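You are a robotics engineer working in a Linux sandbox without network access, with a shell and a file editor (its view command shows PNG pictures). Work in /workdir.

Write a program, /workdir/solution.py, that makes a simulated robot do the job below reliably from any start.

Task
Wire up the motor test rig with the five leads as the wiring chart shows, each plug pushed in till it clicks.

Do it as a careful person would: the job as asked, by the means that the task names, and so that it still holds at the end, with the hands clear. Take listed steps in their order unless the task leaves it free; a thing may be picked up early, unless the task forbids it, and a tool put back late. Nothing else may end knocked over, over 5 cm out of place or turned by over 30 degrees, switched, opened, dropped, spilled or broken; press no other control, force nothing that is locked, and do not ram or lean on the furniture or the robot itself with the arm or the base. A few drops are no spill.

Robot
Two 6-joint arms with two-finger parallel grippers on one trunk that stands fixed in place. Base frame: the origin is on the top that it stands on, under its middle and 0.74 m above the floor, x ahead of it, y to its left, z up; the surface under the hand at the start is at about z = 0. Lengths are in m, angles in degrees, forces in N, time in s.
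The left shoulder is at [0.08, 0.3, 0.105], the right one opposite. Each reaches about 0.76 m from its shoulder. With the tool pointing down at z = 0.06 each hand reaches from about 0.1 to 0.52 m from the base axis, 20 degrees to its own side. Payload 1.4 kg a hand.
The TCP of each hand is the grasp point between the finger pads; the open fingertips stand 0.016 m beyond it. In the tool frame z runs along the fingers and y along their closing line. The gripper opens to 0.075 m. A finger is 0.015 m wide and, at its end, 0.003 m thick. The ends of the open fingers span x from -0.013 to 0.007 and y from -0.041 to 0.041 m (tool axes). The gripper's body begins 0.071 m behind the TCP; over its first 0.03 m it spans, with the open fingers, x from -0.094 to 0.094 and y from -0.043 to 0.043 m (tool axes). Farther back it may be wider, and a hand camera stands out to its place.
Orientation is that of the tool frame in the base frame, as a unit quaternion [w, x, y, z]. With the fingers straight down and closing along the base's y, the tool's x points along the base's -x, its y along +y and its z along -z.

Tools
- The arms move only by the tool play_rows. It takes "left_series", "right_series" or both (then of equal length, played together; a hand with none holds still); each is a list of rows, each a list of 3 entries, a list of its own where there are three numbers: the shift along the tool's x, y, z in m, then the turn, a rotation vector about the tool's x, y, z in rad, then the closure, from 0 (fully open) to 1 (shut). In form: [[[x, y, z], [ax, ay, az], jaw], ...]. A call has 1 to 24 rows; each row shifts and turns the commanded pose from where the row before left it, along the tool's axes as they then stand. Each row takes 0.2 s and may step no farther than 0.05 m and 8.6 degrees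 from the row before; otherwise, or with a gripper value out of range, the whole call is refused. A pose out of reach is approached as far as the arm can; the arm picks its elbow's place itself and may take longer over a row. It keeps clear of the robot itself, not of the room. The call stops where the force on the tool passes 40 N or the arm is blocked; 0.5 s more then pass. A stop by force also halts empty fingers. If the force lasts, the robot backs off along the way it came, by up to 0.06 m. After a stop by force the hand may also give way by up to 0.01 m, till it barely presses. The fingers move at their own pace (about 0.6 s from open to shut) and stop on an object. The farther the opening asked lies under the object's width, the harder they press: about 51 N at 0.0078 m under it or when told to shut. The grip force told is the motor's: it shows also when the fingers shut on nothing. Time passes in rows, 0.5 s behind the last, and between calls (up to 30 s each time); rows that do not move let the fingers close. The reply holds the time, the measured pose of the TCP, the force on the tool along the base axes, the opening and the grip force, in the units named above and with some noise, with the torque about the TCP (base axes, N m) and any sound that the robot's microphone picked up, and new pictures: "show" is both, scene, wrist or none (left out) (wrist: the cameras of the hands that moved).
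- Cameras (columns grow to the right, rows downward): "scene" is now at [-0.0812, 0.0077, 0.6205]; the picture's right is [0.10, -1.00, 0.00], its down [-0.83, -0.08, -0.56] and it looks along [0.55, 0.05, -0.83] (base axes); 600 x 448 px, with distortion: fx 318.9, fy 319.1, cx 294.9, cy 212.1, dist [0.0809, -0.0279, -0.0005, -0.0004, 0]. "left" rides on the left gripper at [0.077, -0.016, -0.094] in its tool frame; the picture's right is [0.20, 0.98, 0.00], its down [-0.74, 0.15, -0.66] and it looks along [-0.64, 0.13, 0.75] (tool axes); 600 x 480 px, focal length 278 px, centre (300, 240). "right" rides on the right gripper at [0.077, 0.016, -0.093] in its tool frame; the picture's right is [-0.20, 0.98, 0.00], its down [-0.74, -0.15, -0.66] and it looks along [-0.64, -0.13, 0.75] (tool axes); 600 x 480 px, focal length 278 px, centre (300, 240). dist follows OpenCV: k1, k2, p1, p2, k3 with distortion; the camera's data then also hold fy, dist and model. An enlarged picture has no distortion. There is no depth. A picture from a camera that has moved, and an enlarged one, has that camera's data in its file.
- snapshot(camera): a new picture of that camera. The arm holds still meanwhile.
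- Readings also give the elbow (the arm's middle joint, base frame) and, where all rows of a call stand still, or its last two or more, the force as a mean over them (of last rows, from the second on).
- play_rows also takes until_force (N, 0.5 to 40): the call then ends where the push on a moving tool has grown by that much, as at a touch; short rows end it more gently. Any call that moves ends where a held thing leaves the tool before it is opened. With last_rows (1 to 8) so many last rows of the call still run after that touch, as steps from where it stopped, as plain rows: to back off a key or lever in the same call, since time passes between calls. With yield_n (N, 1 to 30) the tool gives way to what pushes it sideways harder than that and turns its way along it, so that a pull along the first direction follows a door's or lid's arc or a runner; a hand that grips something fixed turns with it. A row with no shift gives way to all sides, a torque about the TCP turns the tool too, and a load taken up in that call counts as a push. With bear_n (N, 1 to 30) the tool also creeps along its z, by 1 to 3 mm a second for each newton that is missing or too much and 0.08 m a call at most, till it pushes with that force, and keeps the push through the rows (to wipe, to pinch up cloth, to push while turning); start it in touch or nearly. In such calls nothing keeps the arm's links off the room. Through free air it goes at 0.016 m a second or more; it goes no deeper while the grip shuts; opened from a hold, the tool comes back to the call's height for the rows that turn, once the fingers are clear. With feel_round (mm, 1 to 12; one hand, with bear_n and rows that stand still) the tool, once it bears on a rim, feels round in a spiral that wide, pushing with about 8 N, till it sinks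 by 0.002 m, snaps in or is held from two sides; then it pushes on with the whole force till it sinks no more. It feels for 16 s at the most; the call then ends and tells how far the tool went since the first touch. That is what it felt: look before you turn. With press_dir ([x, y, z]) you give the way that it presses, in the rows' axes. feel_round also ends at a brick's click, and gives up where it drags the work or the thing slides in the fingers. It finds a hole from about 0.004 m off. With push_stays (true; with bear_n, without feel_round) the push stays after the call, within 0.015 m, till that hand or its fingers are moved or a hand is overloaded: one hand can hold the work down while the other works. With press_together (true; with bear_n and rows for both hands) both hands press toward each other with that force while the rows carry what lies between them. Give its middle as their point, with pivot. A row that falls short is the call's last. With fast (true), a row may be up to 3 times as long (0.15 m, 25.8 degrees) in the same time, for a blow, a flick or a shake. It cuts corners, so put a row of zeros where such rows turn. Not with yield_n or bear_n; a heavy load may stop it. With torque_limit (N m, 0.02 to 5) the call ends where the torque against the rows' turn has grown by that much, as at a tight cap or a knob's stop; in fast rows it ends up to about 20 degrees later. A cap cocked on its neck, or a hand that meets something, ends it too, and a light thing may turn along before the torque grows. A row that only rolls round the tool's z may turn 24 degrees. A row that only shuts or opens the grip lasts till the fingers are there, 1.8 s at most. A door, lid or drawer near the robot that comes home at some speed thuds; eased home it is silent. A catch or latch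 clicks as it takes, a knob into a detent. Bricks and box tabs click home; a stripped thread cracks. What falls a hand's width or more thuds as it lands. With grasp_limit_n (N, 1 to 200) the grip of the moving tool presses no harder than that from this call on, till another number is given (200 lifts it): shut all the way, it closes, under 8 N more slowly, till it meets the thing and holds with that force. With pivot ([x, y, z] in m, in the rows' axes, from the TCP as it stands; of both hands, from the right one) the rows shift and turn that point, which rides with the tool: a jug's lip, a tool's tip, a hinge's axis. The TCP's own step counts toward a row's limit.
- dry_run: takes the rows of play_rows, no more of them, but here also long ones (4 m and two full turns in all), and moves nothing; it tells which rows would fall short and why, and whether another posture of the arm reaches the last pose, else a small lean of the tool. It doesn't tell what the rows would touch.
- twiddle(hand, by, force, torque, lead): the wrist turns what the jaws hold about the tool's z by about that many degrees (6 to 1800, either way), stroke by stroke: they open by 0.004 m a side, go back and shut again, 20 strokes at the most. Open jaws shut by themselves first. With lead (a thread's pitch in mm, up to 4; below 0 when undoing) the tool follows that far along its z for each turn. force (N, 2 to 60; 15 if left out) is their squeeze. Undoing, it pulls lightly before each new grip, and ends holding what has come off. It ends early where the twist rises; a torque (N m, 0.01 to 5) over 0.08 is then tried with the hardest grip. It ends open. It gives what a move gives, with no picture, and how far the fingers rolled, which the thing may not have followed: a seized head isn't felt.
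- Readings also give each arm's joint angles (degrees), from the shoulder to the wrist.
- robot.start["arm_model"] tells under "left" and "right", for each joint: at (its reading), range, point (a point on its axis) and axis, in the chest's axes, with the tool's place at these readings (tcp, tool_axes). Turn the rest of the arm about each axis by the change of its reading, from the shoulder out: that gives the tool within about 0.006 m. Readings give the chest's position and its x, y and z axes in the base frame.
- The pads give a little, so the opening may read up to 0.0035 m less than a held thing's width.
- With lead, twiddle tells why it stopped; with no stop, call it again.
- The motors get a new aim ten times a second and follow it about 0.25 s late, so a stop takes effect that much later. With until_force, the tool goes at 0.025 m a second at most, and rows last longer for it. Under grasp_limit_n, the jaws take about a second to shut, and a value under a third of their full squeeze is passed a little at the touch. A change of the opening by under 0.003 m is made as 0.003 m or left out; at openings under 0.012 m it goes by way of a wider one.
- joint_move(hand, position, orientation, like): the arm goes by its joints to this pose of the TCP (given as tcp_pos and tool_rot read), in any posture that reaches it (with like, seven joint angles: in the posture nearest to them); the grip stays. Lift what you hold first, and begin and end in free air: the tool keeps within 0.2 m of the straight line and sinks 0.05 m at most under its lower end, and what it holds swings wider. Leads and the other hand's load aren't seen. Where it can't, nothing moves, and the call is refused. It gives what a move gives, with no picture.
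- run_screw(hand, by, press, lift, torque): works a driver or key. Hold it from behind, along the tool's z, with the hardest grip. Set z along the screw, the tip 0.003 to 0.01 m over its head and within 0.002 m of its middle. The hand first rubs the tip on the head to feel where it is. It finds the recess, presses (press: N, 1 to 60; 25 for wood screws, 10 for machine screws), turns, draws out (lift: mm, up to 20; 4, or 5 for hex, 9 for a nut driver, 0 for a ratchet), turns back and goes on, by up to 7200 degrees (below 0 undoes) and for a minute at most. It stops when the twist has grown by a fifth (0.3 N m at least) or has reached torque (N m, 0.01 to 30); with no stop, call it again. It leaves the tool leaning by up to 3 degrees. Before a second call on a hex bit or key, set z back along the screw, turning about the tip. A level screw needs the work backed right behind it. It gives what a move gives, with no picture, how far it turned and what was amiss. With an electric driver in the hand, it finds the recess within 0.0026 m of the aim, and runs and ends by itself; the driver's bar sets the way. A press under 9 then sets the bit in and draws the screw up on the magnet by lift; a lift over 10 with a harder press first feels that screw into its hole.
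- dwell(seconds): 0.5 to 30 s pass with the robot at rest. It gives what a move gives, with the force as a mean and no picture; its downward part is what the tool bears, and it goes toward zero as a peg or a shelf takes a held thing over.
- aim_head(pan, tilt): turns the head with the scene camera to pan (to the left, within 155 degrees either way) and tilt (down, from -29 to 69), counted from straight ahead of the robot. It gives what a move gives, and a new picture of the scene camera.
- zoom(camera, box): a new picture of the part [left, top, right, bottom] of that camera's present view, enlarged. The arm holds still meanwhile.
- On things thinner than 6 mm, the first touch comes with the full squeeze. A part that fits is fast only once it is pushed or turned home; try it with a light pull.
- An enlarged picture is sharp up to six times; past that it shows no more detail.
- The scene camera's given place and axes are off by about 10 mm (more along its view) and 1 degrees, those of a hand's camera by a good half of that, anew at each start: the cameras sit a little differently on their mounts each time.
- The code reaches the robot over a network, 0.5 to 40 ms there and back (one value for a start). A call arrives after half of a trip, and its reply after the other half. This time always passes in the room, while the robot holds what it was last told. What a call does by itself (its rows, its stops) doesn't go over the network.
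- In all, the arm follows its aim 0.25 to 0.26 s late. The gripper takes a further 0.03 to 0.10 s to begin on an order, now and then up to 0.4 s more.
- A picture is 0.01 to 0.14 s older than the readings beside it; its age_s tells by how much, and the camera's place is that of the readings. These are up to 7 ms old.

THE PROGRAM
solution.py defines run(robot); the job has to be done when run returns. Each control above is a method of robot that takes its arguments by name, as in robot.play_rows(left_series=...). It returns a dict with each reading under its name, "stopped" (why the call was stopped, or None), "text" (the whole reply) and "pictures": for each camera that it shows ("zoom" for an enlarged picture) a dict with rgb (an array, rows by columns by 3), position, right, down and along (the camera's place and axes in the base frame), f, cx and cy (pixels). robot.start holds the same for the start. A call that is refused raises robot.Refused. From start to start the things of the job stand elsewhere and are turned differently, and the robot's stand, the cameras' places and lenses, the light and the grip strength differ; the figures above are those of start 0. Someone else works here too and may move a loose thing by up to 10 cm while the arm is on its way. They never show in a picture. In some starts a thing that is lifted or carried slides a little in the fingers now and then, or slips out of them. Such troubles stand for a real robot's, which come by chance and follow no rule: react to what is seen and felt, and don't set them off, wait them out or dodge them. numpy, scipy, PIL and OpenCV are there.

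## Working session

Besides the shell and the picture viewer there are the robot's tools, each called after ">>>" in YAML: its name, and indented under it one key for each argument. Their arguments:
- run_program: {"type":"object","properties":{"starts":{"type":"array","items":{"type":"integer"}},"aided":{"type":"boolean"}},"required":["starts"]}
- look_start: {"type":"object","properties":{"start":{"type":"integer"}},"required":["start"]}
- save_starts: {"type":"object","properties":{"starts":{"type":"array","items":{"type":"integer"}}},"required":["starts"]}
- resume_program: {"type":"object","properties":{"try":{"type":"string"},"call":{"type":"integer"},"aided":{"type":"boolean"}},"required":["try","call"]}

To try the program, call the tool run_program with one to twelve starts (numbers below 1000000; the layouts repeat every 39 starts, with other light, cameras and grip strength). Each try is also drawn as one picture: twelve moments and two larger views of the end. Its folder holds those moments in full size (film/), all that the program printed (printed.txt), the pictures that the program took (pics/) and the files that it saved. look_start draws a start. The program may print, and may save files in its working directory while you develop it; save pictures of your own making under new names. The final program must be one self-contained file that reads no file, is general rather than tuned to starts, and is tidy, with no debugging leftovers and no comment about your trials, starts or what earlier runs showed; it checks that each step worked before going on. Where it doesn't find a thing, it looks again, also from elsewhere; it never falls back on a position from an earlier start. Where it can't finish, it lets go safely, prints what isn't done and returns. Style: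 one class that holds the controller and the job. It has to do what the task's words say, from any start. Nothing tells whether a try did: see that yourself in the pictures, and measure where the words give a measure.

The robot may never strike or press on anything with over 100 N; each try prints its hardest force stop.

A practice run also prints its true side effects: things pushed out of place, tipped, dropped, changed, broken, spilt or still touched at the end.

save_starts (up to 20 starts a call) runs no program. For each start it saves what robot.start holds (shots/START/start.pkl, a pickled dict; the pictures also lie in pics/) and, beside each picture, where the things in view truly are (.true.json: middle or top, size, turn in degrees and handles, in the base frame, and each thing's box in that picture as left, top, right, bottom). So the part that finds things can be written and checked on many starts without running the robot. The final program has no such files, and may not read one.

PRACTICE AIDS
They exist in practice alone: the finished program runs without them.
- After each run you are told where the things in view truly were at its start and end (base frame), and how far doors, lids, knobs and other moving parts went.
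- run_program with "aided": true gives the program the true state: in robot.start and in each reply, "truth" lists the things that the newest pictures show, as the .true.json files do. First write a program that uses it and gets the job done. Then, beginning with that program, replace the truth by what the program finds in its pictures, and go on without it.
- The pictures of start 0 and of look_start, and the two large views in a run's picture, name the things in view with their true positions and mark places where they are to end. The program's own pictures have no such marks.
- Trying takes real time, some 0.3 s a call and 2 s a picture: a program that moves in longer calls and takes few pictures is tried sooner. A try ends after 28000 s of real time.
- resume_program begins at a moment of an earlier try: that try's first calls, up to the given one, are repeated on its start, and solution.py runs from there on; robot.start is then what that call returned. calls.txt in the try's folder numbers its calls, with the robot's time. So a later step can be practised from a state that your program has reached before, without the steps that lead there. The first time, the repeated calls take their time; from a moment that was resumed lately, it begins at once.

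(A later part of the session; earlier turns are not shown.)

```bash
cd /workdir; sed -n 1,390p part2.py
```

```text
class Wiring:
    """The controller of both arms, and the job."""

    def __init__(self, robot):
        self.robot, self.heard = robot, ""
        self.arms = [Record(name=name, side=side, chain=make_chain(robot.start, name), jaw=0.0, sag=np.zeros(6), lag=LAG,
                            correction=np.eye(4), white=None, offset=np.zeros(3), skew=np.eye(3), rig=None, held=None,
                            astray=False)
                     for name, side in (("left", 1), ("right", -1))]
        self.take_readings(robot.start)
        for arm in self.arms:
            arm.aim = arm.tool
            arm.mount = inverse(arm.tool) @ make_view(robot.start["pictures"][arm.name], None).camera
        self.scene, self.rig, self.floor, self.labels, self.clutter, self.seated = None, None, None, [], [], set()
        self.leads = [Record(colour=colour, plugs=[], trace=None, moves=0, shifts=0, unhooks=0, setbacks=0, tries=[])
                      for colour in ORDER]
        self.order = self.leads

    # Readings and moves

    def call(self, control, **arguments):
        try:
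            reply = getattr(self.robot, control)(**arguments)
        except self.robot.Refused as refusal:
            raise Setback(f"{control} was refused: {refusal}") from refusal
        self.heard += "".join(line for line in reply["text"].splitlines() if line.startswith("heard:"))
        return reply

    def take_readings(self, reply):
        for arm in self.arms:
            w, x, y, z = reply[arm.name + "_tool_rot"]
            arm.tool = pose(Rotation.from_quat([x, y, z, w]).as_matrix(), reply[arm.name + "_tcp_pos"])
            arm.joints, _ = joints_for(arm.chain, arm.tool, np.array(reply[arm.name + "_joint angles"])[JOINTS] * DEG)
            arm.force = np.array(reply[arm.name + "_wrist_force"])
            arm.opening = reply[arm.name + "_grip_width"]

    def play(self, arm, aims, step=0.04):
        """Leads the arm's aim through these poses in straight lines, as far as the joints allow."""
        joints, path, rows = arm.joints, [], []
        for tool in waypoints(arm.aim, aims, step, 7.5 * DEG):
            joints = joints_within(arm.chain, tool, joints)
            path.append(forward(arm.chain, joints)[0])
        for tool in waypoints(arm.aim, path, 0.048, 8.4 * DEG):
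            change, arm.aim = inverse(arm.aim) @ tool, tool
            rows.append([change[:3, 3].tolist(), turn_of(change[:3, :3]).tolist(), arm.jaw])
        for first in range(0, len(rows), 24):
            reply = self.call("play_rows", **{arm.name + "_series": rows[first:first + 24]})
            self.take_readings(reply)
            if reply["stopped"] or "out of reach" in reply["text"]:
                arm.aim, arm.astray = arm.tool, True
                raise Setback(f"the {arm.name} arm was stopped: {reply['stopped'] or 'out of reach'}")

    def go(self, arm, *path, step=0.04):
        """Moves along a path and eases into its end, aiming beyond it by as much as each joint lags."""
        joints = arm.joints
        for tool in path:
            before, joints = joints, joints_within(arm.chain, tool, joints)
        way, old = joints - before, arm.joints
        sense = np.tanh(way / (0.15 * DEG))
        aim = joints + arm.sag + sense * arm.lag
        length = np.linalg.norm(twist(forward(arm.chain, before)[0], path[-1]) * (1, 1, 1, 0.2, 0.2, 0.2))
        shares = [left / length for left in np.array([24, 12, 5, 1.5]) * MM if left < length] + [0]
        self.play(arm, [*path[:-1], *(forward(arm.chain, aim - share * way)[0] for share in shares)], step)
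        if np.linalg.norm(arm.force) < 4 and apply(arm.tool, HEEL)[2] > 0.02 and not arm.astray:
            moved = (abs(way) > 0.4 * DEG) & (abs(arm.joints - old) > 0.2 * DEG)
            short = np.clip(joints - arm.joints, -DEG, DEG) * moved
            arm.sag = arm.sag + 0.45 * short
            arm.lag = np.clip(arm.lag + 0.2 * sense * short, 0.4 * LAG, 1.8 * LAG)

    def set_opening(self, arm, opening):
        arm.jaw = float(max(1 - opening / FULL_OPENING, 0))
        self.play(arm, [arm.aim] * 3)

    def reset_aim(self, arm, tool):
        """Goes to a pose in free air by the joints, after which the arm's aim is known again."""
        x, y, z, w = Rotation.from_matrix(tool[:3, :3]).as_quat().tolist()
        self.take_readings(self.call("joint_move", hand=arm.name, position=tool[:3, 3].tolist(), orientation=[w, x, y, z]))
        arm.aim, arm.astray = tool, False

    def park(self, arm):
        """Takes a hand out of the way. Half of the way is found by the joints, so that the wrist turns back as it came."""
        home = hand_pose((0.27, arm.side * 0.47, 0.2), arm.side * 30 * DEG, 25 * DEG)
        if np.linalg.norm(arm.tool[:3, 3] - home[:3, 3]) > 0.03:
            above = shift(max(0.15 - arm.tool[2, 3], 0) * UP) @ arm.tool
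            middle = (joints_within(arm.chain, above, arm.joints) + joints_for(arm.chain, home, arm.chain.at)[0]) / 2
            self.go(arm, above, pose(forward(arm.chain, middle)[0][:3, :3], (above[:3, 3] + home[:3, 3]) / 2), home)
        if arm.astray or np.linalg.norm(twist(arm.tool, home)) > 0.15:
            self.reset_aim(arm, home)

    # Looking

    def zoom(self, camera, uv, power, size):
        half = np.array(size) / power / 2
        uv = np.clip(uv, half, size - half)
        return self.call("zoom", camera=camera, box=np.concatenate([uv - half, uv + half]).tolist())["pictures"]["zoom"]

    def look(self, arm, point, power):
        """A view from the hand's camera, enlarged about a point of the base frame."""
        lens = self.robot.start["pictures"][arm.name]
        cam = apply(inverse(arm.tool @ arm.mount), point)
        uv = cam[:2] / max(cam[2], 0.01) * lens["f"] + (lens["cx"], lens["cy"])
        picture = self.zoom(arm.name, uv, power, lens["rgb"].shape[1::-1])
        view = make_view(picture, arm.white, arm.correction)
        view.tool, view.opening = view.camera @ inverse(arm.mount), arm.opening
        return view

    def overlook(self, point, power):
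        """A view from the head's camera, enlarged about a point of the base frame."""
        picture = self.zoom("scene", pixels(self.scene, np.eye(4), point), power, self.scene.rgb.shape[1::-1])
        return make_view(picture, self.scene.white)

    def calibrate_camera(self, arm):
        """Finds how the hand's camera sits, from where it shows the open fingers' ends."""
        views = []
        for k in range(6):
            self.go(arm, hand_pose((0.25 - 0.012 * k, arm.side * (0.27 - 0.035 * (k % 3)), 0.13), 0, 5 * DEG))
            views.append(self.look(arm, apply(arm.tool, HEEL - 10 * MM * UP), 2))
            arm.white = views[-1].white = find_white(views[0].rgb[:200])
            tips = find_fingertips(views[-2:]) if k else None
            if tips is None:
                continue
            view = views[-2]
            ends = HEEL + np.array([[-0.3, -1.5, -0.3], [-0.3, 1.5, -0.3]]) * MM + np.outer((-0.5, 0.5), view.opening * LEFT)
            marks = point_marks(view, ends, tips, np.full(2, 4.0), np.zeros(2))
            eye, sigma = arm.mount[:3, 3], np.array([8 * MM] * 3 + [0.5 * DEG] * 3)
            delta = solve_pose([marks], view.tool, eye, sigma, np.zeros(6), 100)
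            if (abs(delta) < 3.5 * sigma).all():
                mount = inverse(nudged(np.eye(4), eye, delta)) @ arm.mount
                arm.correction, arm.mount = inverse(arm.mount) @ mount, mount
                return
        raise Setback(f"the {arm.name} camera does not show the fingers")

    def find_rig(self):
        """Finds the boxes with the head's camera and learns their labels."""
        sigma = np.array([0.06, 0.06, 0.012, 0.02, 0.02, 0.1])
        ahead = [self.overlook((0.39, y, 0.03), 3) for y in (0.17, -0.02, -0.2)]
        guesses = sorted(itertools.product((0.39, 0.33, 0.45), np.arange(-0.15, 0.26, 0.05)),
                         key=lambda g: np.hypot(3 * (g[0] - 0.39), g[1] - 0.06))
        for x, y in guesses:
            fit = fit_rig(ahead, shift((x, y, 0)), [], SOCKETS, np.zeros(3), sigma, 0.045)
            if len(fit.rims) >= 7:
                break
        else:
            raise Setback("the rig is not in sight")
        views = [self.overlook(apply(fit.pose, on_face(y, SOCKET_Z)), 6) for y in (0.112, 0.0, -0.105, -0.2)]
        self.rig = refine_rig(views, fit.pose, [], SOCKETS, np.zeros(3), sigma, np.zeros(6)).pose
        self.labels = learn_labels(views, self.rig)
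        self.floor = shift(-self.rig[2, 3] * UP) @ levelled(self.rig)

    def placed(self, arm, target):
        """A pose of the rig's frame near a hand, in that arm's readings: these are off by an offset and a skew."""
        target = self.floor @ target
        return pose(arm.skew @ target[:3, :3], target[:3, 3] + arm.offset)

    def whereabouts(self, arm, reading):
        return inverse(self.floor) @ pose(arm.skew.T @ reading[:3, :3], reading[:3, 3] - arm.offset)

    def expect_rig(self, arm):
        arm.rig = arm.tool @ inverse(self.whereabouts(arm, arm.tool))

    def locate_rig(self, arm, socket, trust):
        """Finds the rig with a hand's camera, and learns from it by how much that arm's readings are off."""
        self.expect_rig(arm)
        self.track_rig(arm, socket, 1.3, (15, 3), 0.045)
        error = twist(self.placed(arm, inverse(arm.rig) @ arm.tool), arm.tool)
        arm.offset, arm.skew = arm.offset + trust * error[:3], turn(trust * error[3:]) @ arm.skew

    def open_sockets(self, colour=None):
        return [socket for socket in (sockets_of(colour) if colour else SOCKETS) if socket not in self.seated]

    def track_rig(self, arm, socket, power, doubt, reach):
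        """Corrects where the rig stands in an arm's readings, which are off by an amount that varies."""
        view = self.look(arm, apply(arm.rig @ seat_of(socket), (0, 0, -5 * MM)), power)
        sigma = np.repeat(doubt, 3) * np.repeat((MM, DEG), 3)
        fit = fit_rig([view], arm.rig, self.labels, self.open_sockets(), seat_of(socket)[:3, 3], sigma, reach)
        if len(fit.rims) + len(fit.labels) < (2 if reach > 0.02 else 1):
            raise Setback(f"the {arm.name} camera does not show {socket}")
        arm.rig = fit.pose

    def survey(self):
        """Looks which plugs are in their sockets, where the others lie, and where the cords run.

        A plug that a cord has come to hide in part is taken to lie as before, as long as its colour still shows there.
        """
        centres = [(-0.1, y) for y in (0.17, -0.03, -0.25)]
        views = [self.overlook(apply(self.rig, (*centre, 0)), 2.6) for centre in centres]
        self.seated = {s for s in self.seated if any(shows_plug(v, self.rig @ seat_of(s), SOCKETS[s][1]) for v in views)
                       and not any(shows_rim(v, self.rig, s) for v in views)}
        if not self.open_sockets():
            self.seated = {socket for socket in SOCKETS if not any(plug[0, 3] < -3.2 * MM for plug in self.inspect(socket))}
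        self.clutter = find_clutter(views, self.rig)
        for lead in self.leads:
            count, earlier = len(self.open_sockets(lead.colour)), lead.plugs
            lead.trace = trace_lead(views, self.rig, lead.colour, hanging=count < 2)
            lead.plugs = distinct([found for view, centre in zip(views, centres) if count
                                   for found in loose_plugs(view, self.rig, lead.colour, centre, 0.24, 1.7)], count)
            if lead.tries or len(lead.plugs) < count:
                self.look_closer(lead)
            if len(lead.plugs) < count:
                hidden = [(0, plug) for plug in earlier if any(shows_plug(v, self.rig @ plug, lead.colour) for v in views)]
                lead.plugs = distinct([(1, plug) for plug in lead.plugs] + hidden, count)

    def inspect(self, socket):
        """The pose of the plug in a socket, if a close view of the head's camera shows one there."""
        seat = self.rig @ seat_of(socket)
        fit = best_fit(self.overlook(apply(seat, MIDDLE), 6), seat, SOCKETS[socket][1], (3, 0.5, 0.3, 2, 3, 4))
        return [inverse(self.rig) @ fit.pose] if fit.agree > 0.65 else []

    def look_closer(self, lead):
        """Looks for a lead's loose plugs in enlarged views. One may also stick in its socket without being home."""
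        sockets = self.open_sockets(lead.colour)
        found = [(2.5, plug) for socket in sockets for plug in self.inspect(socket)]
        for centre, power in [(apply(plug, MIDDLE), 6) for plug in lead.plugs] + [((-0.1, y, 0), 3.5) for y in PATCHES]:
            view = self.overlook(apply(self.rig, centre), power)
            found += loose_plugs(view, self.rig, lead.colour, centre, 0.7 / power, 1.55)
            lead.plugs = distinct(found, len(sockets))
            if len(distinct([f for f in found if f[0] > 1.8], len(sockets))) == len(sockets):
                break

    def search(self, lead):
        """Looks for a lead's missing plugs from elsewhere, with the hands' cameras."""
        count, found = len(self.open_sockets(lead.colour)), [(2.5, plug) for plug in lead.plugs]
        for y in PATCHES:
            arm, tool, centre = self.arms_for(y)[0], hand_pose((-0.11, y, 0.13), 0, 5 * DEG), (-0.1, y, 0)
            if len(lead.plugs) < count and self.reaches(arm, [tool]):
                self.go(arm, self.placed(arm, tool))
                self.expect_rig(arm)
                found += loose_plugs(self.look(arm, apply(arm.rig, centre), 1), arm.rig, lead.colour, centre, 0.16, 1.55)
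                lead.plugs = distinct(found, count)
                self.park(arm)

    # Planning

    def room(self, tool, opening):
        """How far the hand stays from the boxes, the seated plugs and the clutter, at a pose in the rig's frame."""
        plugs = [apply(seat_of(s), plug_for(s).body * [[-1.4, -0.5, -0.5], [0, 0.5, 0.5]]) for s in self.seated]
        return clearance(apply(tool, hand_points(opening)), np.array([*BOXES, *MOTOR, *plugs, *self.clutter]))

    def reaches(self, arm, tools):
        """Whether an arm reaches these poses of the rig's frame, clear of itself and with some travel left."""
        path = [arm.aim] + [self.placed(arm, tool) for tool in tools]
        if any(slack(arm.chain, tool) < 2 * DEG for tool in path[1:]):
            return False
        changes = [inverse(a) @ b for a, b in zip(path, path[1:])]
        rows = [[change[:3, 3].tolist(), turn_of(change[:3, :3]).tolist(), arm.jaw] for change in changes]
        return "short" not in self.call("dry_run", **{arm.name + "_series": rows})["text"]

    def can_go_down(self, arm, tool, colour, doubt=7 * MM):
        """Whether a hand can come down to a pose on the bench, also if it turns out to be a little nearer."""
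        nearer = shift(-doubt * AHEAD) @ tool
        return (self.room(tool, PLUGS[colour].body[1] + LEEWAY) > 2 * MM
                and self.reaches(arm, [shift(0.03 * UP) @ tool, shift(0.03 * UP) @ nearer, nearer]))

    def serves(self, arm, socket):
        """Whether an arm has the reach to push a plug into a socket."""
        seat = self.placed(arm, grip_pose(seat_of(socket), SOCKETS[socket][1]))
        return slack(arm.chain, seat) > 2 * DEG and np.linalg.norm((seat[:3, 3] - arm.chain.points[0])[:2]) < 0.545

    def arms_for(self, y):
        return sorted(self.arms, key=lambda arm: -arm.side * apply(self.rig, y * LEFT)[1])

    def other_cords(self, lead):
        return np.vstack([*(other.trace for other in self.leads if other is not lead), *map(stub_of, self.seated)])

    def ends_of(self, lead):
        """Each loose plug of a lead with each socket that it may go into.

        An end also tells its partner's pose, its own side of that, whether the two have to swap sides, and how the
        lead's loose plugs will lie when they are taken if this one goes first.
        """
        both, sockets, ends = sockets_of(lead.colour), self.open_sockets(lead.colour), []
        poses = lead.plugs + [seat_of(socket) for socket in both if socket not in sockets]
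        for (plug, partner), socket in itertools.product(zip(lead.plugs, poses[::-1]), sockets * (len(poses) == 2)):
            side = np.sign((along(plug, [-0.04]) - along(partner, [-0.04]))[0, 1])
            ends.append(Record(lead=lead, plug=plug, socket=socket, partner=partner, side=side, fence=None,
                               swapped=socket != both[int(side < 0)], taken=[plug, settled(partner, socket)][:len(sockets)]))
        return ends

    def upset(self, end):
        """What it costs to put a lead's first plug in: it may drag, cross or bury its partner, or make that cross later."""
        colour, seat = end.lead.colour, seat_of(end.socket)
        if len(end.taken) == 1:
            return 0.0
        other, = set(sockets_of(colour)) - {end.socket}
        stranded = not any(self.serves(arm, other) and slack(arm.chain, self.placed(
            arm, grip_pose(pose(pos=end.partner[:3, 3]), colour))) > 0 for arm in self.arms)
        return (min(strain(seat, end.partner) / 0.02, 4) + 6 * ramp(crossing(seat, end.partner, end.side), 0.02, 0.06)
                + 1.2 * crowding(end.taken[1], colour, np.vstack([stub_of(end.socket, 0.11), self.wired_cords()]))
                + end.swapped * (0.7 if plug_for(end.socket) is ROUND else 2.0) + 0.5 * stranded)

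    def wired_cords(self):
        return np.vstack([np.zeros((0, 3)), *(lead.trace for lead in self.leads if not self.open_sockets(lead.colour))])

    def plan(self, leads):
        """Orders the leads, and picks an end to begin each with, so that the cords get least in the way of the plugs."""
        def cost(end, order):
            place = order.index(end.lead.colour)
            return end.upset + sum(map(end.covered.get, order[:place])) + sum(map(end.blocked.get, order[place + 1:]))

        def total(order):
            first = by_colour[order[0]]
            return (sum(min((cost(end, order) for end in ends[colour]), default=0) for colour in order)
                    + sum((ORDER.index(a) > ORDER.index(b)) * (0.5 if a not in INNER and b in INNER else 0.1)
                          for a, b in itertools.combinations(order, 2))
                    + 0.5 * first.setbacks - 2.5 * (len(self.open_sockets(first.colour)) == 1 or first.moves > 0))

        by_colour, ends = {lead.colour: lead for lead in leads}, {lead.colour: self.ends_of(lead) for lead in leads}
        for end in itertools.chain(*ends.values()):
            end.upset = self.upset(end)
            spots = list(zip((1, 0.6, 0.4), end.taken + [end.partner] * (len(end.taken) - 1)))
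            end.covered = {other.colour: AWKWARD[end.lead.colour] * sum(share * exposure(p, end, other) for share, p in spots)
                           for other in leads}
            end.blocked = {other.colour: sum(weight * crowding(plug, end.lead.colour, other.trace)
                                             for weight, plug in zip((2, 0.7), end.taken)) for other in leads}
        best = min(itertools.permutations(by_colour), key=total)
        self.order = [by_colour[colour] for colour in best]
        return [min(ends[colour], key=lambda end: cost(end, best)) for colour in best[1:] if ends[colour]]

    def endangered(self, beginnings):
        """The ends that have to be moved away before the next lead is wired, and for which there is a safer place."""
        found = []
        for first in beginnings:
            for end in self.ends_of(first.lead):
                is_first = end.plug is first.plug
                if is_first == (end.socket == first.socket) and first.lead.shifts < 3:
                    now, later, moved = (exposure(plug, end, self.order[0])
                                         for plug in (end.plug, first.taken[not is_first], next(self.places_for(end))))
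                    found += [end] * int(min(now, later) > 0.5 > moved)
        return found

    def hooked(self, lead):
        """The end of a loose lead that would be dragged along on the long way of another one's last plug.

        Seen from that plug, the loose cord lies first over the other and then under it, so the two are linked.
        The end has to be laid beyond a fence: the line from that plug to the second crossing.
        """
        last, *more = self.ends_of(lead) or [None]
        if not last or more or lead.unhooks > 1 or abs(last.plug[1, 3] - SOCKETS[last.socket][0]) < 0.12:
            return []
        view, here = self.overlook(apply(self.rig @ last.plug, -0.11 * AHEAD), 5), last.plug[:3, 3]
        for other in (other for other in self.leads if len(other.plugs) == 2):
            under, over = (sorted(underpasses(view, self.rig, *pair) - here, key=np.linalg.norm)
                           for pair in itertools.permutations((lead.colour, other.colour)))
            if (under and over and np.linalg.norm(under[0]) < np.linalg.norm(over[0])
                    and abs(under[0] @ last.plug[:3, 1]) < abs((here + under[0])[1] - last.partner[1, 3])):
                end = min(self.ends_of(other), key=lambda end: (np.linalg.norm(end.plug[:3, 3] - here), end.swapped))
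                across = unit(np.cross(UP, over[0]))
                end.fence = Record(at=here[:2], normal=across[:2] * np.sign(across @ (here - end.plug[:3, 3])))
                lead.unhooks += 1
                return [end]
        return []

    def choose_move(self, ends, waiting):
        """The best end, arm and grip. Only a plug that is held by its rear can go in; any other is just moved."""
        options = []
        for end in ends:
            lead, cords = end.lead, self.other_cords(end.lead)
            cost = 0 if waiting else self.upset(end) + abs(end.plug[1, 3] - SOCKETS[end.socket][0]) + 1.5 * on_edge(end.partner)
            tries = [t for t in lead.tries if np.linalg.norm(twist(t.plug, end.plug)[:2]) < 0.012]
            for arm, grip in itertools.product(self.arms, GRIPS):
                direct = grip is REAR_GRIP and (waiting or self.serves(arm, end.socket) and not on_edge(end.plug))
                goal = end.plug[1, 3] if waiting else SOCKETS[end.socket][0]
                across = -arm.side * apply(self.floor, (end.plug[1, 3] + goal) / 2 * LEFT)[1]
                options.append((cost + across + 2 * crowding(end.plug, lead.colour, cords, grip)
                                + (0 if direct else 1.1 + 0.4 * lead.moves + 0.6 * grip.on_cord + 0.01 * GRIPS.index(grip))
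                                + sum(0.55 * (t.grip.heel == grip.heel) + 0.25 * (t.arm is arm) for t in tries)
                                + sum(0.15 for t in lead.tries if t.arm is arm and t.socket == end.socket), end, arm, grip))
        for _, end, arm, grip in sorted(options, key=lambda option: option[0]):
            if self.can_go_down(arm, grip_pose(end.plug, end.lead.colour, grip), end.lead.colour):
                return end, arm, grip
        raise Setback(f"no arm can take a {ends[0].lead.colour} plug")

    def places_for(self, end):
        """Places on the bench for a plug, best first. It comes to lie pointing away from the bend of its cord."""
        colour, bend = end.lead.colour, along(end.partner, [-BEND])[0]
        x, y = (grid.ravel() for grid in np.meshgrid(np.arange(-0.176, -0.03, 0.008), np.arange(-0.36, 0.27, 0.008)))
        yaw, stretch = np.arctan2(y - bend[1], x - bend[0]), np.hypot(x - bend[0], y - bend[1]) - 0.18
        places = np.tile(np.eye(4), (len(x), 1, 1))
        places[:, :3, :3] = turn(np.outer(yaw, UP))
        places[:, :3, 3] = np.stack([x, y, 0 * x + PLUGS[colour].body[2] / 2], 1)
        partner = apply(end.partner, np.outer(np.arange(-0.06, 0.01, 0.004), AHEAD))
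        cords = np.vstack([self.other_cords(end.lead)[::2], partner])
        gap = np.concatenate([finger_gap(some, colour, cords) for some in np.array_split(places, 30)])
        earlier = list(itertools.takewhile(lambda lead: lead is not end.lead, self.order))
        cost = (2 * ramp(gap, 7 * MM, 0) + 1.5 * ramp(gap, 20 * MM, 6 * MM) + sum(2.5 * exposure(places, end, o) for o in earlier)
                + strain(places, end.partner) / 0.05 + crossing(places, end.partner, end.side) / 0.02
                + (stretch / np.where((stretch > 0) & (len(end.taken) == 1), 0.12, 0.06)) ** 2
                + (yaw / (55 * DEG)) ** 2 + ((x + 0.065) / 0.09) ** 2 + abs(y - SOCKETS[end.socket][0]) / 0.3
```

```bash
cd /workdir; sed -n 391,800p part2.py
```

```text
                + bool(earlier) * (((y - end.plug[1, 3]) / 0.04) ** 2 + 0.5 * ramp(end.plug[0, 3] - x, 0, 0.04))
                + sum(0.5 * ramp(np.hypot(x - t.plug[0, 3], y - t.plug[1, 3]), 0.03, 0.01) for t in end.lead.tries))
        if end.fence:
            cost += 20 * ramp(((along(places, [-0.03, 0]) - end.fence.at) @ end.fence.normal).min(-1), 0.025, 0.005)
        for _ in range(20):
            k = cost.argmin()
            yield places[k]
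            cost[np.hypot(x - x[k], y - y[k]) < 0.018] = np.inf

    def drop_off(self, arm):
        """The tool's pose for leaving the held plug where it can be taken again. One on its edge is to tip over."""
        held, fallback = arm.held, None
        rolls = np.array((-48, 48) if held.standing else (0,))[::1 if held.end.lead.moves % 4 < 2 else -1] * DEG
        places = list(self.places_for(held.end))
        unturned = [pose(turn(heading(held.end.plug) * UP), place[:3, 3]) for place in places]
        for place, roll in itertools.product(places + unturned, rolls):
            tool = shift(abs(roll) * 0.011 * UP) @ place @ pose(turn(roll * AHEAD)) @ grip_pose(np.eye(4), held.colour, held.grip)
            if apply(tool, hand_points(0.03))[:, 2].min() > -6 * MM and self.can_go_down(arm, tool, held.colour):
                if any(self.serves(other, held.end.socket) and self.can_go_down(
                        other, grip_pose(place, held.colour), held.colour, 25 * MM) for other in self.arms):
                    return tool
                fallback = tool if fallback is None else fallback
        return fallback

    # Fetching a plug

    def sight_plug(self, arm, plug, colour):
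        """Finds a lying plug with the hand's camera, near where it is expected."""
        view, sigma = self.look(arm, apply(plug, MIDDLE), 2.5), (6, 6, 6, 8, 6, 12)
        bench = shift(0.02 * arm.rig[:3, 0]) @ arm.rig
        spots = [spot for _, spot in spot_plugs(view, bench, colour, apply(inverse(bench) @ plug, MIDDLE), 0.06)
                 if np.linalg.norm(twist(spot, plug)[:2]) < 0.03 and spot[:3, 0] @ plug[:3, 0] > 0.7]
        fits = [fit_spot(view, spot, colour, sigma, (4, 3, 2, 1.5, 1, 0.7)) for spot in spots]
        best = max(fits + [best_fit(view, plug, colour, sigma, 0.012)],
                   key=lambda fit: fit.agree - abs((inverse(plug) @ fit.pose)[1, 3]) / 0.08)
        if best.agree < 0.45:
            raise Setback(f"the {colour} plug is not where it was")
        return upright(best.pose, colour)

    def follow_plug(self, arm, plug, colour):
        view, sigma = self.look(arm, apply(plug, MIDDLE), 4), (4, 4, 4, 3, 3, 4)
        fit = best_fit(view, plug, colour, sigma, 0.01)
        if PLUGS[colour] is not ROUND and fit.agree < 0.7:
            other = best_fit(view, toppled(plug, colour), colour, (4, 4, 4, 10, 3, 4), 0.01)
            fit = other if other.agree > fit.agree + 0.15 else fit
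        if fit.agree < 0.4:
            raise Setback(f"the {colour} plug is not where it was")
        return upright(fit.pose, colour)

    def fetch(self, arm, end, grip):
        """Takes a plug, whose pose in the rig's frame is known roughly, and lifts it off the bench."""
        colour = end.lead.colour
        end.lead.tries.append(Record(plug=end.plug, socket=end.socket, arm=arm, grip=grip))
        end.lead.plugs = []
        arm.jaw = float(1 - (PLUGS[colour].body[1] + LEEWAY) / FULL_OPENING)
        self.go(arm, *(self.placed(arm, shift(z * UP) @ grip_pose(end.plug, colour, grip)) for z in (0.13, 0.06)))
        self.expect_rig(arm)
        plug = self.sight_plug(arm, arm.rig @ end.plug, colour)
        self.go(arm, shift(0.014 * UP) @ grip_pose(plug, colour, grip))
        plug = self.follow_plug(arm, plug, colour)
        for z in (0, -1.5 * MM):
            self.go(arm, shift(z * UP) @ grip_pose(plug, colour, grip), step=0.01)
            plug = self.follow_plug(arm, plug, colour)
            short = arm.tool[2, 3] - grip_pose(plug, colour, grip)[2, 3]
            if short < 2 * MM:
                break
            if short > 8 * MM and arm.force[2] > 5:
                raise Setback(f"the hand does not get down to the {colour} plug")
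        self.set_opening(arm, 0)
        if abs(arm.opening + 1.5 * MM - (5 * MM if grip.on_cord else section(plug, colour)[0])) > 2.2 * MM:
            raise Setback(f"the fingers did not close on the {colour} plug")
        arm.held = Record(end=end, colour=colour, grip=grip, pose=inverse(arm.tool) @ plug, deeper=np.zeros(3),
                          standing=on_edge(plug) and not grip.on_cord)
        error = twist(self.placed(arm, end.plug), plug)[:3]
        arm.offset = arm.offset + 0.5 * error * (np.linalg.norm(error) < 0.012)
        nose = apply(self.whereabouts(arm, plug), nose_of(colour))
        back, rise = np.clip(nose[0] + 0.055, 0, 0.04) * -arm.rig[:3, 0], 0.015 * (nose[2] < 0.025) * UP
        self.go(arm, shift(0.6 * back + rise) @ arm.tool, shift(back + 0.055 * UP) @ arm.tool, step=0.025)

    def check_hold(self, arm):
        """Measures how the plug sits between the fingers."""
        held = arm.held
        view = self.look(arm, apply(arm.tool @ held.pose, MIDDLE), 4.5)
        axis = unit(held.pose[:3, 0] * (1, 0, 1))
        start = pose(np.array([axis, LEFT, np.cross(axis, LEFT)]).T, (held.pose[:3, 3] - held.deeper) * (1, 0, 1))
        fit = best_fit(view, view.tool @ start, held.colour, (3, 0.5, 3, 0.7, 4, 0.7))
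        if fit.agree < 0.5:
            raise Setback(f"the {held.colour} plug is not seen between the fingers")
        held.pose = shift(held.deeper) @ inverse(view.tool) @ fit.pose

    def deepen(self, arm, by):
        """Takes the held plug to be farther along the camera's line of sight, on which pictures tell little."""
        ray = unit(apply(arm.held.pose, nose_of(arm.held.colour)) - arm.mount[:3, 3])
        arm.held.deeper = arm.held.deeper + by * ray
        arm.held.pose = shift(by * ray) @ arm.held.pose

    def way_out(self, arm):
        """A pose of the rig's frame that takes the held plug up and clear of the boxes' sides."""
        now = self.whereabouts(arm, arm.tool)
        return shift((min(-0.06 - now[0, 3], 0), 0, max(0.08 - now[2, 3], 0))) @ now

    def lay_down(self, arm):
        """Lays the held plug down in a good place on the bench."""
        arm.held.end.lead.moves += 1
        tool = self.drop_off(arm)
        if tool is not None:
            path = [self.way_out(arm), shift(0.06 * UP) @ tool, shift(3 * MM * UP) @ tool]
            self.go(arm, *(self.placed(arm, tool) for tool in path), step=0.03)
        self.let_go(arm)

    def let_go(self, arm):
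        arm.held = None
        self.set_opening(arm, arm.opening + LEEWAY)
        self.go(arm, shift(0.035 * UP - 0.008 * AHEAD) @ arm.tool)

    # Plugging in

    def tool_for(self, arm, socket, tip):
        """The tool's pose that holds the plug straight, with its tip at this offset from the socket's mouth."""
        return arm.rig @ seat_of(socket) @ shift(tip - nose_of(arm.held.colour)) @ inverse(arm.held.pose)

    def tip_of(self, arm, socket):
        return apply(inverse(arm.rig @ seat_of(socket)) @ arm.tool @ arm.held.pose, nose_of(arm.held.colour))

    def tip_jacobian(self, arm):
        """How the joints move the held plug's tip, in the rig's axes, and how they turn it."""
        tool, jacobian = forward(arm.chain, arm.joints)
        lever = tool[:3, :3] @ apply(arm.held.pose, nose_of(arm.held.colour))
        return np.vstack([arm.rig[:3, :3].T @ (jacobian[:3] + np.cross(jacobian[3:].T, lever).T), jacobian[3:]])

    def bear(self, arm, steps):
        """Plays steps: a tool pose, a forward force at the tip, and the way (1 or -1) that the tip is to go.

        The joints are springs, so each is aimed beyond its place by what it needs to give that force.
        """
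        jacobian = self.tip_jacobian(arm)
        onward, joints, aims = np.linalg.solve(jacobian, np.eye(6)[0]), arm.joints, []
        for tool, force, way in steps:
            before, (joints, _) = joints, joints_for(arm.chain, tool, joints)
            friction = np.tanh((joints - before + way * onward * MM) / (0.1 * DEG)) * arm.lag
            aims.append(forward(arm.chain, joints + arm.sag + friction + force * jacobian[0] / STIFFNESS)[0])
        self.play(arm, aims)

    def touch(self, arm, socket, spot):
        """Sets the nose lightly on the box's face at a spot, and returns where it came to rest."""
        self.go(arm, self.tool_for(arm, socket, spot - 17 * MM * AHEAD))
        self.track_rig(arm, socket, 2, (4, 0.7), 0.012)
        self.check_hold(arm)
        if self.room(inverse(arm.rig) @ self.tool_for(arm, socket, nose_of(arm.held.colour)), arm.opening) < MM:
            raise Setback(f"the {arm.held.colour} plug sits too far back in the fingers")
        self.go(arm, self.tool_for(arm, socket, spot - 7 * MM * AHEAD))
        self.track_rig(arm, socket, 2, (2, 0.7), 0.008)
        self.bear(arm, [(self.tool_for(arm, socket, spot + x * MM * AHEAD), force, 1)
                        for x, force in ((-3, 0), (-1, 0), (0, 0), (0.5, 1), (0.5, 2), (0.5, 2))])
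        self.track_rig(arm, socket, 2, (2, 0.7), 0.008)
        self.deepen(arm, np.clip(-self.tip_of(arm, socket)[0], -4 * MM, 4 * MM))
        return self.tip_of(arm, socket)

    def enter(self, arm, socket, spot):
        """Brings the nose into the socket's mouth, aiming anew by what it missed."""
        trim = np.zeros(3)
        for _ in range(5):
            miss = (self.touch(arm, socket, spot + trim) - spot) * (0, 1, 1)
            if np.linalg.norm(miss) < 1.7 * MM:
                return True
            trim -= 0.4 * np.clip(miss, -3 * MM, 3 * MM)
            self.back_out(arm)
        return False

    def push(self, arm, socket):
        """Pushes straight on in ever harder strokes, till the plug clicks. Gives up if the nose is not in the hole."""
        anchor, axis = self.tool_for(arm, socket, np.zeros(3)), arm.rig[:3, 0]
        start = apply(anchor @ arm.held.pose, nose_of(arm.held.colour))
        self.heard = ""
        for forces in STROKES:
            depth = (apply(arm.tool @ arm.held.pose, nose_of(arm.held.colour)) - start) @ axis
            try:
                self.bear(arm, [(shift(axis * (depth + MM)) @ anchor, force, 1) for force in forces])
                if not self.clicked():
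                    self.track_rig(arm, socket, 2, (3, 0.7), 0.008)
            except Setback as setback:
                if self.clicked() or "blocked" in str(setback):
                    break
                raise
            tip = self.tip_of(arm, socket)
            if self.clicked() or tip[0] < (min(max(forces), 17) - 14) * 0.15 * MM or np.hypot(*tip[1:]) > 3 * MM:
                break
        return self.clicked()

    def clicked(self):
        return "snap" in self.heard or "click" in self.heard

    def back_out(self, arm):
        tool, axis = arm.tool, arm.rig[:3, 0]
        self.bear(arm, [(shift(-k * MM * axis) @ tool, 0, -1) for k in (0, 0, 2, 5, 9, 14, 20, 26)])

    def carry(self, arm, end):
        """Brings the held plug before its socket. It goes high over its partner, so that the cord turns over freely."""
        seat, start = seat_of(end.socket), self.way_out(arm)
        ys = start[1, 3], end.partner[1, 3], (end.partner[1, 3] + seat[1, 3]) / 2
        arch = [shift((-0.07, y, 0.14)) for y in ys] if crossing(seat, end.partner, end.side) > ABREAST else []
        plugs = arch + [seat @ shift(tip - nose_of(end.lead.colour)) for tip in np.array([(-50, 0, 35), (-42, 0, 15)]) * MM]
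        self.go(arm, *(self.placed(arm, tool) for tool in [start] + [plug @ inverse(arm.held.pose) for plug in plugs]))

    def plug_in(self, arm, end):
        socket = end.socket
        self.check_hold(arm)
        self.carry(arm, end)
        self.locate_rig(arm, socket, 0.4)
        for spot in np.array([(0, 0, 0.5), (0, 0, 1.5), (0, 0, -0.7), (0, 0, 0.5)]) * MM:
            if self.enter(arm, socket, spot):
                if self.push(arm, socket):
                    self.seated.add(socket)
                    arm.held = None
                    self.play(arm, [forward(arm.chain, arm.joints + arm.sag)[0]] * 2)
                    return self.let_go(arm)
                self.back_out(arm)
        raise Setback(f"the {arm.held.colour} plug does not go into {socket}")

    # The job

    def prepare(self, pan):
        """Gets to know both arms' cameras and where the rig stands."""
        for arm in self.arms:
            self.reset_aim(arm, hand_pose((0.3, arm.side * 0.29, 0.15), 0, 5 * DEG))
            self.calibrate_camera(arm)
            self.park(arm)
        picture = self.call("aim_head", pan=pan, tilt=57)["pictures"]["scene"]
        self.scene = make_view(picture, find_white(picture["rgb"][220:340, 160:440]))
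        self.find_rig()
        for arm, socket in zip(self.arms, ("tester A", "tester SENSOR")):
            self.go(arm, self.placed(arm, seat_of(socket) @ hand_pose((-0.08, 0, 0.07), 0, 20 * DEG)))
            self.locate_rig(arm, socket, 1.0)
            self.park(arm)

    def advance(self, lead):
        """Does a lead's next step: one plug goes into its socket, or to a better place on the bench."""
        count = len(self.open_sockets(lead.colour))
        self.search(lead)
        if len(lead.plugs) < count:
            raise Setback(f"a {lead.colour} plug is not in sight")
        end, arm, grip = self.choose_move(self.ends_of(lead), waiting=False)
        self.fetch(arm, end, grip)
        if grip is REAR_GRIP and self.serves(arm, end.socket) and not arm.held.standing:
            self.plug_in(arm, end)
            lead.tries, lead.moves = [], 0
        else:
            self.lay_down(arm)

    def make_way(self, ends):
        """Moves one of these plugs to where it can wait for its turn."""
        lead = ends[0].lead
        lead.shifts += 1
        end, arm, grip = self.choose_move([end for end in ends if end.lead is lead], waiting=True)
        self.fetch(arm, end, grip)
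        self.lay_down(arm)
        lead.tries, lead.moves = [], 0

    def clear_away(self, arm):
        """Lays down what the hand still holds, and takes the hand out of the way."""
        if arm.held and arm.opening > 2 * MM:
            plug = self.whereabouts(arm, arm.tool @ arm.held.pose)
            if plug[0, 3] > -0.025 and abs(plug[2, 3] - SOCKET_Z) < 0.012:
                self.attempt(self.back_out, arm)
            self.attempt(self.lay_down, arm)
        if arm.held or arm.opening < PLUGS["red"].body[1] or arm.tool[2, 3] < 0.04:
            self.attempt(self.let_go, arm)
        if not self.attempt(self.park, arm):
            self.attempt(self.park, arm)

    def attempt(self, action, *arguments):
        try:
            action(*arguments)
        except (Setback, ValueError) as setback:
            print(setback)
            return False
        return True

    def unfinished(self):
        return [lead for lead in self.leads if self.open_sockets(lead.colour) and lead.setbacks < 8]

    def step(self):
        """Does the step that the latest survey calls for."""
        beginnings = self.plan(self.unfinished())
        ends = ([] if self.order[0].unhooks else self.endangered(beginnings)) or self.hooked(self.order[0])
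        if ends:
            self.make_way(ends)
        else:
            self.order[0].setbacks += not self.attempt(self.advance, self.order[0])

    def run(self):
        if any(self.attempt(self.prepare, pan) for pan in (0, 8, -8)):
            for _ in range(45):
                if self.attempt(self.survey):
                    if not self.unfinished():
                        break
                    self.attempt(self.step)
                for arm in self.arms:
                    self.clear_away(arm)
        if self.open_sockets():
            print("not plugged in:", ", ".join(self.open_sockets()))


def run(robot):
    Wiring(robot).run()
```

```bash
cd /workdir; grep -E "PRINT|heard: [^s]" runs/054_*/dev.txt | cut -c1-200 | head -80; cat cl.sh; cat full.py
```

```text
runs/054_start100/dev.txt: 163 PRINT the right arm was stopped: stopped in row 8 (right hand): the held thing left the tool; the commanded pose is now the measured one
runs/054_start102/dev.txt:  70 PRINT the blue plug is not where it was
runs/054_start106/dev.txt: 149 PRINT the right arm was stopped: stopped in row 6 (right hand): the held thing left the tool; the commanded pose is now the measured one
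runs/054_start106/dev.txt: 166 PRINT the hand does not get down to the white plug
runs/054_start106/dev.txt: 239 PRINT the white plug is not seen between the fingers
runs/054_start106/dev.txt: 266 PRINT the white plug sits too far back in the fingers
runs/054_start106/dev.txt: 346 PRINT the fingers did not close on the orange plug
runs/054_start106/dev.txt: 347 PRINT the left arm was stopped: stopped in row 1 (left hand): the force on the tool passed its limit at 40 N (the readings are from after the stop); the commanded pose i
runs/054_start106/dev.txt: 500 PRINT the fingers did not close on the yellow plug
runs/054_start106/dev.txt: 502 PRINT the left arm was stopped: out of reach
runs/054_start106/dev.txt: 503 PRINT the left arm was stopped: out of reach
runs/054_start106/dev.txt: 504 PRINT the left arm was stopped: out of reach
runs/054_start106/dev.txt: 518 PRINT the left arm was stopped: out of reach
runs/054_start106/dev.txt: 520 PRINT the left arm was stopped: out of reach
runs/054_start106/dev.txt: 521 PRINT the left arm was stopped: out of reach
runs/054_start106/dev.txt: 522 PRINT the left arm was stopped: out of reach
runs/054_start106/dev.txt: 551 PRINT the left arm was stopped: stopped in row 7 (left hand): the held thing left the tool; the commanded pose is now the measured one
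runs/054_start107/dev.txt: 204 PRINT the fingers did not close on the white plug
runs/054_start126/dev.txt: 118 PRINT the fingers did not close on the white plug
runs/054_start126/dev.txt: 419 PRINT the left camera does not show supply OUTPUT
runs/054_start126/dev.txt: 580 PRINT the yellow plug does not go into supply OUTPUT
runs/054_start130/dev.txt: 179 PRINT the right camera does not show tester A
runs/054_start97/dev.txt: 364 PRINT the red plug is not seen between the fingers
runs/054_start99/dev.txt: 143 PRINT the fingers did not close on the white plug
runs/054_start99/dev.txt: 352 PRINT the fingers did not close on the yellow plug
runs/054_start99/dev.txt: 453 PRINT the yellow plug does not go into tester POWER
#!/bin/bash
# compact log of each run dir
for d in "$@"; do echo "== $d"; grep -E "FETCH|PRINT|LAY|MAKEWAY|heard: [^s]|PLUG IN.*flip|Traceback" $d/dev.txt | sed -E 's/ grip -24 1 30//; s/FETCH //; s/left /L /; s/right /R /; s/tester /t/; s/motor /m/; s/supply /s/; s/ to / /; s/^ *[0-9]+ PLUG IN.*flip/flip/; s/^ *[0-9]+ MAKEWAY for .*/WAY/; s/^ *[0-9]+ LAY . />/; s/PRINT (the )?/!/; s/SENSOR/S/; s/OUTPUT/O/; s/POWER/P/; s/(white|blue|orange|red|yellow) \(/\1(/; s/hite\(|lue\(|range\(|ed\(|ellow\(/(/; s/°//' | cut -c1-${W:-64} | head -${H:-40} | tr '\n' '|' | tr -s ' '; echo; done
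import sys; sys.path.insert(0,'/workdir')
from spy import *
def run(robot):
    w=Wiring(Spy(robot)); w.run(); final(w); print('seated',len(w.seated),'calls',N[0],'setbacks',sum(l.setbacks for l in w.leads))
```

```bash
cd /workdir; cat spy.py; ls runs/054_start97
```

```text
"""dev only: logs what job.py does"""
import sys,glob,pickle,functools,time,os
import numpy as np, cv2
from PIL import Image
import job
from job import *
np.set_printoptions(precision=1,suppress=True,linewidth=220)
_f=open('dev.txt','w'); T0=time.time(); N=[0]; PIC=[0]
def log(*a): print(f'{N[0]:4d}',*a,file=_f,flush=True)
def eul(T): return Rotation.from_matrix(T[:3,:3]).as_euler('xyz',degrees=True)
def show(T): return f'{T[:3,3]*1e3}{eul(T)}'
class Spy:
    def __init__(s,robot): s._r=robot; s.start=robot.start; s.Refused=robot.Refused; s.last=robot.start
    def __getattr__(s,name):
        def call(**k):
            o=getattr(s._r,name)(**k); N[0]+=1
            if 'left_tcp_pos' in o: s.last=o
            known=('every row','left hand would','right hand would','time:','left_','right_','chest','head','left joints','right joints','taken','stops so far','row ','the last pose','another posture','no posture')
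            extra=[l for l in o['text'].split('\n') if not l.startswith(known) and 'times; it has' not in l and l]
            if extra: log('   #',extra)
            return o
        return call
def wrap(owner,name,after):
    fn=getattr(owner,name)
    @functools.wraps(fn)
    def w(*a,**k):
        r=fn(*a,**k); after(r,*a,**k); return r
    setattr(owner,name,w)
def keep(tag,im):
    os.makedirs('dbg',exist_ok=True); Image.fromarray(im).save(f'dbg/{N[0]:04d}_{tag}.jpg',quality=88)
def bright(view): return ((np.clip(view.rgb,0,255)/255)**0.7*255).astype(np.uint8).copy()
def dots(im,m,T):
    for p,w,q in zip(pixels(m.view,T,m.points),m.weight,m.found):
        p,q=(tuple(int(c) for c in np.clip(a,-1e3,2e3)*16) for a in (p,q))
        cv2.circle(im,p,14,(0,255,0) if w>0 else (255,0,255),-1,cv2.LINE_AA,4)
        if w>0: cv2.line(im,p,q,(0,255,255),1,cv2.LINE_AA,4)
def after_plug(r,view,start,colour,*a):
    if hasattr(view,'tool'):
        log('    plug',colour,'%.2f'%r.agree,show(r.pose),'in grip',show(grip_pose(np.eye(4),colour)@inverse(view.tool)@r.pose))
        im=bright(view)
        if r.marks: dots(im,r.marks,r.pose)
        keep('plug',im)
def after_rig(r,views,*a):
    if hasattr(views[0],'tool'):
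        log('    rig',show(r.pose),'rims',''.join(sorted(s[0]+s.split()[1][0] for s in r.rims)),'labels',''.join(sorted(s[0]+s.split()[1][0] for s in r.labels)))
        im=bright(views[0])
        for m in r.edges+r.words: dots(im,m,r.pose)
        keep('rig',im)
wrap(job,'best_fit',after_plug); wrap(job,'fit_rig',after_rig)
wrap(Wiring,'calibrate_camera',lambda r,s,arm:log('mount',arm.name,arm.mount[:3,3]*1e3,turn_of(arm.correction[:3,:3])/DEG))
wrap(Wiring,'find_rig',lambda r,s:log('scene rig',show(s.rig)))
wrap(Wiring,'go',lambda r,s,arm,*p,**k:log('  go',arm.name,p[-1][:3,3]*1e3,'miss',twist(p[-1],arm.tool)*([1e3]*3+[57.3]*3),'F',arm.force,'w %.1f'%(arm.opening*1e3)))
def save(w,tag=''):
    d={k:v for k,v in w.__dict__.items() if k!='robot'}
    pickle.dump((N[0],d,w.robot.start),open(f'state_{N[0]}.pkl','wb')); log('state',tag,'real %.0f'%(time.time()-T0))
def restore(robot,path):
    w=Wiring.__new__(Wiring); N[0],d,start=pickle.load(open('/workdir/runs/'+path,'rb')); w.__dict__.update(d)
    w.robot=Spy(robot); w.robot.start=start
    for l in w.leads: l.__dict__.setdefault('unhooks',0)
    for a in w.arms:
        if a.held and not hasattr(a.held,'deeper'): a.held.deeper=np.zeros(3)
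    return w
def keep_view(r,s,arm,*a):
    os.makedirs('views',exist_ok=True)
    pickle.dump(dict(rgb=r.rgb.astype(np.uint8),f=r.f,centre=r.centre,camera=r.camera,tool=r.tool,opening=r.opening,held=arm.held,rig=arm.rig,arm=arm.name,white=r.white),open(f'views/{N[0]:04d}.pkl','wb'))
wrap(Wiring,'look',keep_view)
def load_view(path):
    d=pickle.load(open(path,'rb')); v=make_view(dict(rgb=d['rgb'],f=d['f'],cx=d['centre'][0]+.5,cy=d['centre'][1]+.5,position=d['camera'][:3,3],right=d['camera'][:3,0],down=d['camera'][:3,1],along=d['camera'][:3,2]),find_white(pickle.load(open([f for f in sorted(glob.glob(os.path.dirname(path)+'/*.pkl'))][0 if d['arm']=='left' else 2],'rb'))['rgb'][:200]) if d.get('white') is None else d['white'])
    v.tool,v.opening,v.held,v.rig,v.arm=d['tool'],d['opening'],d['held'],d['rig'],d['arm']
    if v.tool is None: del v.tool
    return v

def before(owner,name,fn0):
    fn=getattr(owner,name)
    @functools.wraps(fn)
    def w(*a,**k):
        fn0(*a,**k); return fn(*a,**k)
    setattr(owner,name,w)
def tiplog(tag):
    def f(r,s,arm,socket,*a):
        if arm.held:
            T=inverse(arm.rig@seat_of(socket))@arm.tool@arm.held.pose
            log('   '+tag,socket,np.round(s.tip_of(arm,socket)*1e3,2).tolist(),eul(T),'F',arm.force)
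    return f
wrap(Wiring,'track_rig',tiplog('tip'))
wrap(Wiring,'push',lambda r,s,arm,socket:log('PUSH',socket,r,'F',arm.force))
def short(p): return '(%.0f,%.0f,%.0f°%s)'%(p[0,3]*1e3,p[1,3]*1e3,heading(p)/DEG,' EDGE' if on_edge(p) else '')
BGR=dict(yellow=(255,230,0),orange=(255,130,0),white=(255,255,255),blue=(60,120,255),red=(255,0,0))
def after_survey(r,s):
    log('SURVEY seated',len(s.seated),' '.join(l.colour[0]+''.join(short(p)+'%.1f'%crowding(p,l.colour,s.other_cords(l)) for p in l.plugs) for l in s.leads if l.plugs))
    x,y=np.meshgrid(np.arange(0.07,-0.3,-MM),np.arange(0.38,-0.42,-MM),indexing='ij'); im=np.zeros((*x.shape,3),np.float32)
    for v in (VIEWS[0],VIEWS[2],VIEWS[1]):
        uv=pixels(v,s.rig,np.stack([x,y,0*x+0.004],-1)); ok=in_picture(v,uv); im[ok]=sample(v.rgb,uv)[ok]
    im=((np.clip(im,0,255)/255)**0.75*255).astype(np.uint8); tr=im//4
    P=lambda p:(int((0.38-p[1])*1e3),int((0.07-p[0])*1e3))
    for l in s.leads:
        for p in l.trace:
            u,v=P(p)
            if 0<=v<tr.shape[0] and 0<=u<tr.shape[1]: tr[v,u]=BGR[l.colour]
        for p in l.plugs: a,b=along(p,[-0.026,0.012]); cv2.arrowedLine(tr,P(a),P(b),(0,255,0),1,cv2.LINE_AA,tipLength=.3)
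    for lo,hi in s.clutter: cv2.rectangle(tr,P(lo),P(hi),(255,0,255),1)
    cv2.putText(im,str(N[0]),(5,20),0,.7,(255,255,255),2); keep('top',im); keep('trace',tr)
wrap(Wiring,'survey',after_survey)
wrap(Wiring,'look_closer',lambda r,s,l:log('CLOSER',l.colour,[short(p) for p in l.plugs]))
wrap(Wiring,'inspect',lambda r,s,k:r and log('  inspect',k,'%.1f'%(r[0][0,3]*1e3)))
wrap(Wiring,'sight_plug',lambda r,s,arm,plug,*a:log('   sight off',twist(plug,r)*([1e3]*3+[57.3]*3)))
before(Wiring,'fetch',lambda s,arm,end,grip:log('FETCH',arm.name,end.lead.colour,short(end.plug),'grip %.0f %d %.0f'%(grip.heel*1e3,grip.way,grip.tilt/DEG),'to',end.socket))
wrap(Wiring,'drop_off',lambda r,s,arm:log('LAY',arm.name,r is not None and short(r@inverse(grip_pose(np.eye(4),arm.held.colour,arm.held.grip)))))
before(Wiring,'plug_in',lambda s,arm,end:(log('PLUG IN',arm.name,end.socket,'flip' if crossing(seat_of(end.socket),end.partner,end.side)>ABREAST else ''),save(s)))
wrap(Wiring,'locate_rig',lambda r,s,arm,*a:log('   offset',arm.name,arm.offset*1e3,turn_of(arm.skew)/DEG))
before(Wiring,'survey',lambda s:(save(s),VIEWS.clear()))
job.print=lambda *a:log('PRINT',*a)
VIEWS=[]
def keep_scene(r,s,*a):
    VIEWS.extend([r][:len(VIEWS)<3]); os.makedirs('views',exist_ok=True)
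    pickle.dump(dict(rgb=r.rgb.astype(np.uint8),f=r.f,centre=r.centre,camera=r.camera,tool=None,opening=0,held=None,rig=s.rig,arm='scene',white=r.white),open(f'views/{N[0]:04d}.pkl','wb'))
wrap(Wiring,'overlook',keep_scene)
def truth(w,*names):
    o=w.robot.snapshot(camera='scene'); o2=w.robot.snapshot(camera='left')
    seen=[]
    for r in (o,o2):
        T=r['truth']; T=T if isinstance(T,list) else sum(T.values(),[])
        for t in T:
            s=str({k:t[k] for k in t if k in('name','centre','size','yaw','tilt','foot_top_z','top','middle')})
            if any(n in t['name'] for n in names) and s not in seen: seen.append(s); log('   TRUTH',s)

wrap(Wiring,'touch',lambda r,s,arm,socket,start:log('  TOUCH',np.round(start*1e3,1).tolist(),np.round(r*1e3,2).tolist(),'deeper %.1f'%(1e3*np.linalg.norm(arm.held.deeper)*np.sign(arm.held.deeper[2]))))
def where(w,arm,colour):
    r=w.robot.snapshot(camera=arm.name); T=r['truth']; T=T if isinstance(T,list) else sum(T.values(),[])
    c=[t for t in T if t['name']==colour+' plug']; p=apply(arm.tool@arm.held.pose,(-0.008,0,0))
    if not c: return None
    t=min(c,key=lambda t:np.linalg.norm(p-t['centre'])); return t['centre'],t['yaw'],t['tilt'],t['foot_top_z']

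before(Wiring,'make_way',lambda s,ends:log('MAKEWAY for',s.order[0].colour))
wrap(Wiring,'plan',lambda r,s,leads:log('  plan',''.join(l.colour[0] for l in s.order)))
wrap(Wiring,'hooked',lambda r,s,l:r and log('PRINT HOOK',r[0].lead.colour,short(r[0].plug),r[0].fence,[short(p) for p in list(s.places_for(r[0]))[:5]]))
def loop(w,n):
    for _ in range(n):
        if w.attempt(w.survey):
            if not w.unfinished(): break
            w.attempt(w.step)
        for arm in w.arms: w.clear_away(arm)
    w.survey(); print('seated',len(w.seated),'calls',N[0],'setbacks',sum(l.setbacks for l in w.leads))
def final(w):
    import resource; log('RSS',resource.getrusage(resource.RUSAGE_SELF).ru_maxrss//1000)
calls.txt
dbg
dev.txt
film
film.png
pics
printed.txt
solution.py
state_112.pkl
state_125.pkl
state_144.pkl
state_156.pkl
state_183.pkl
state_195.pkl
state_236.pkl
state_248.pkl
state_26.pkl
state_267.pkl
state_282.pkl
state_311.pkl
state_323.pkl
state_350.pkl
state_363.pkl
state_370.pkl
state_385.pkl
state_412.pkl
state_424.pkl
state_45.pkl
state_451.pkl
state_463.pkl
state_482.pkl
state_63.pkl
state_81.pkl
state_93.pkl
views
```

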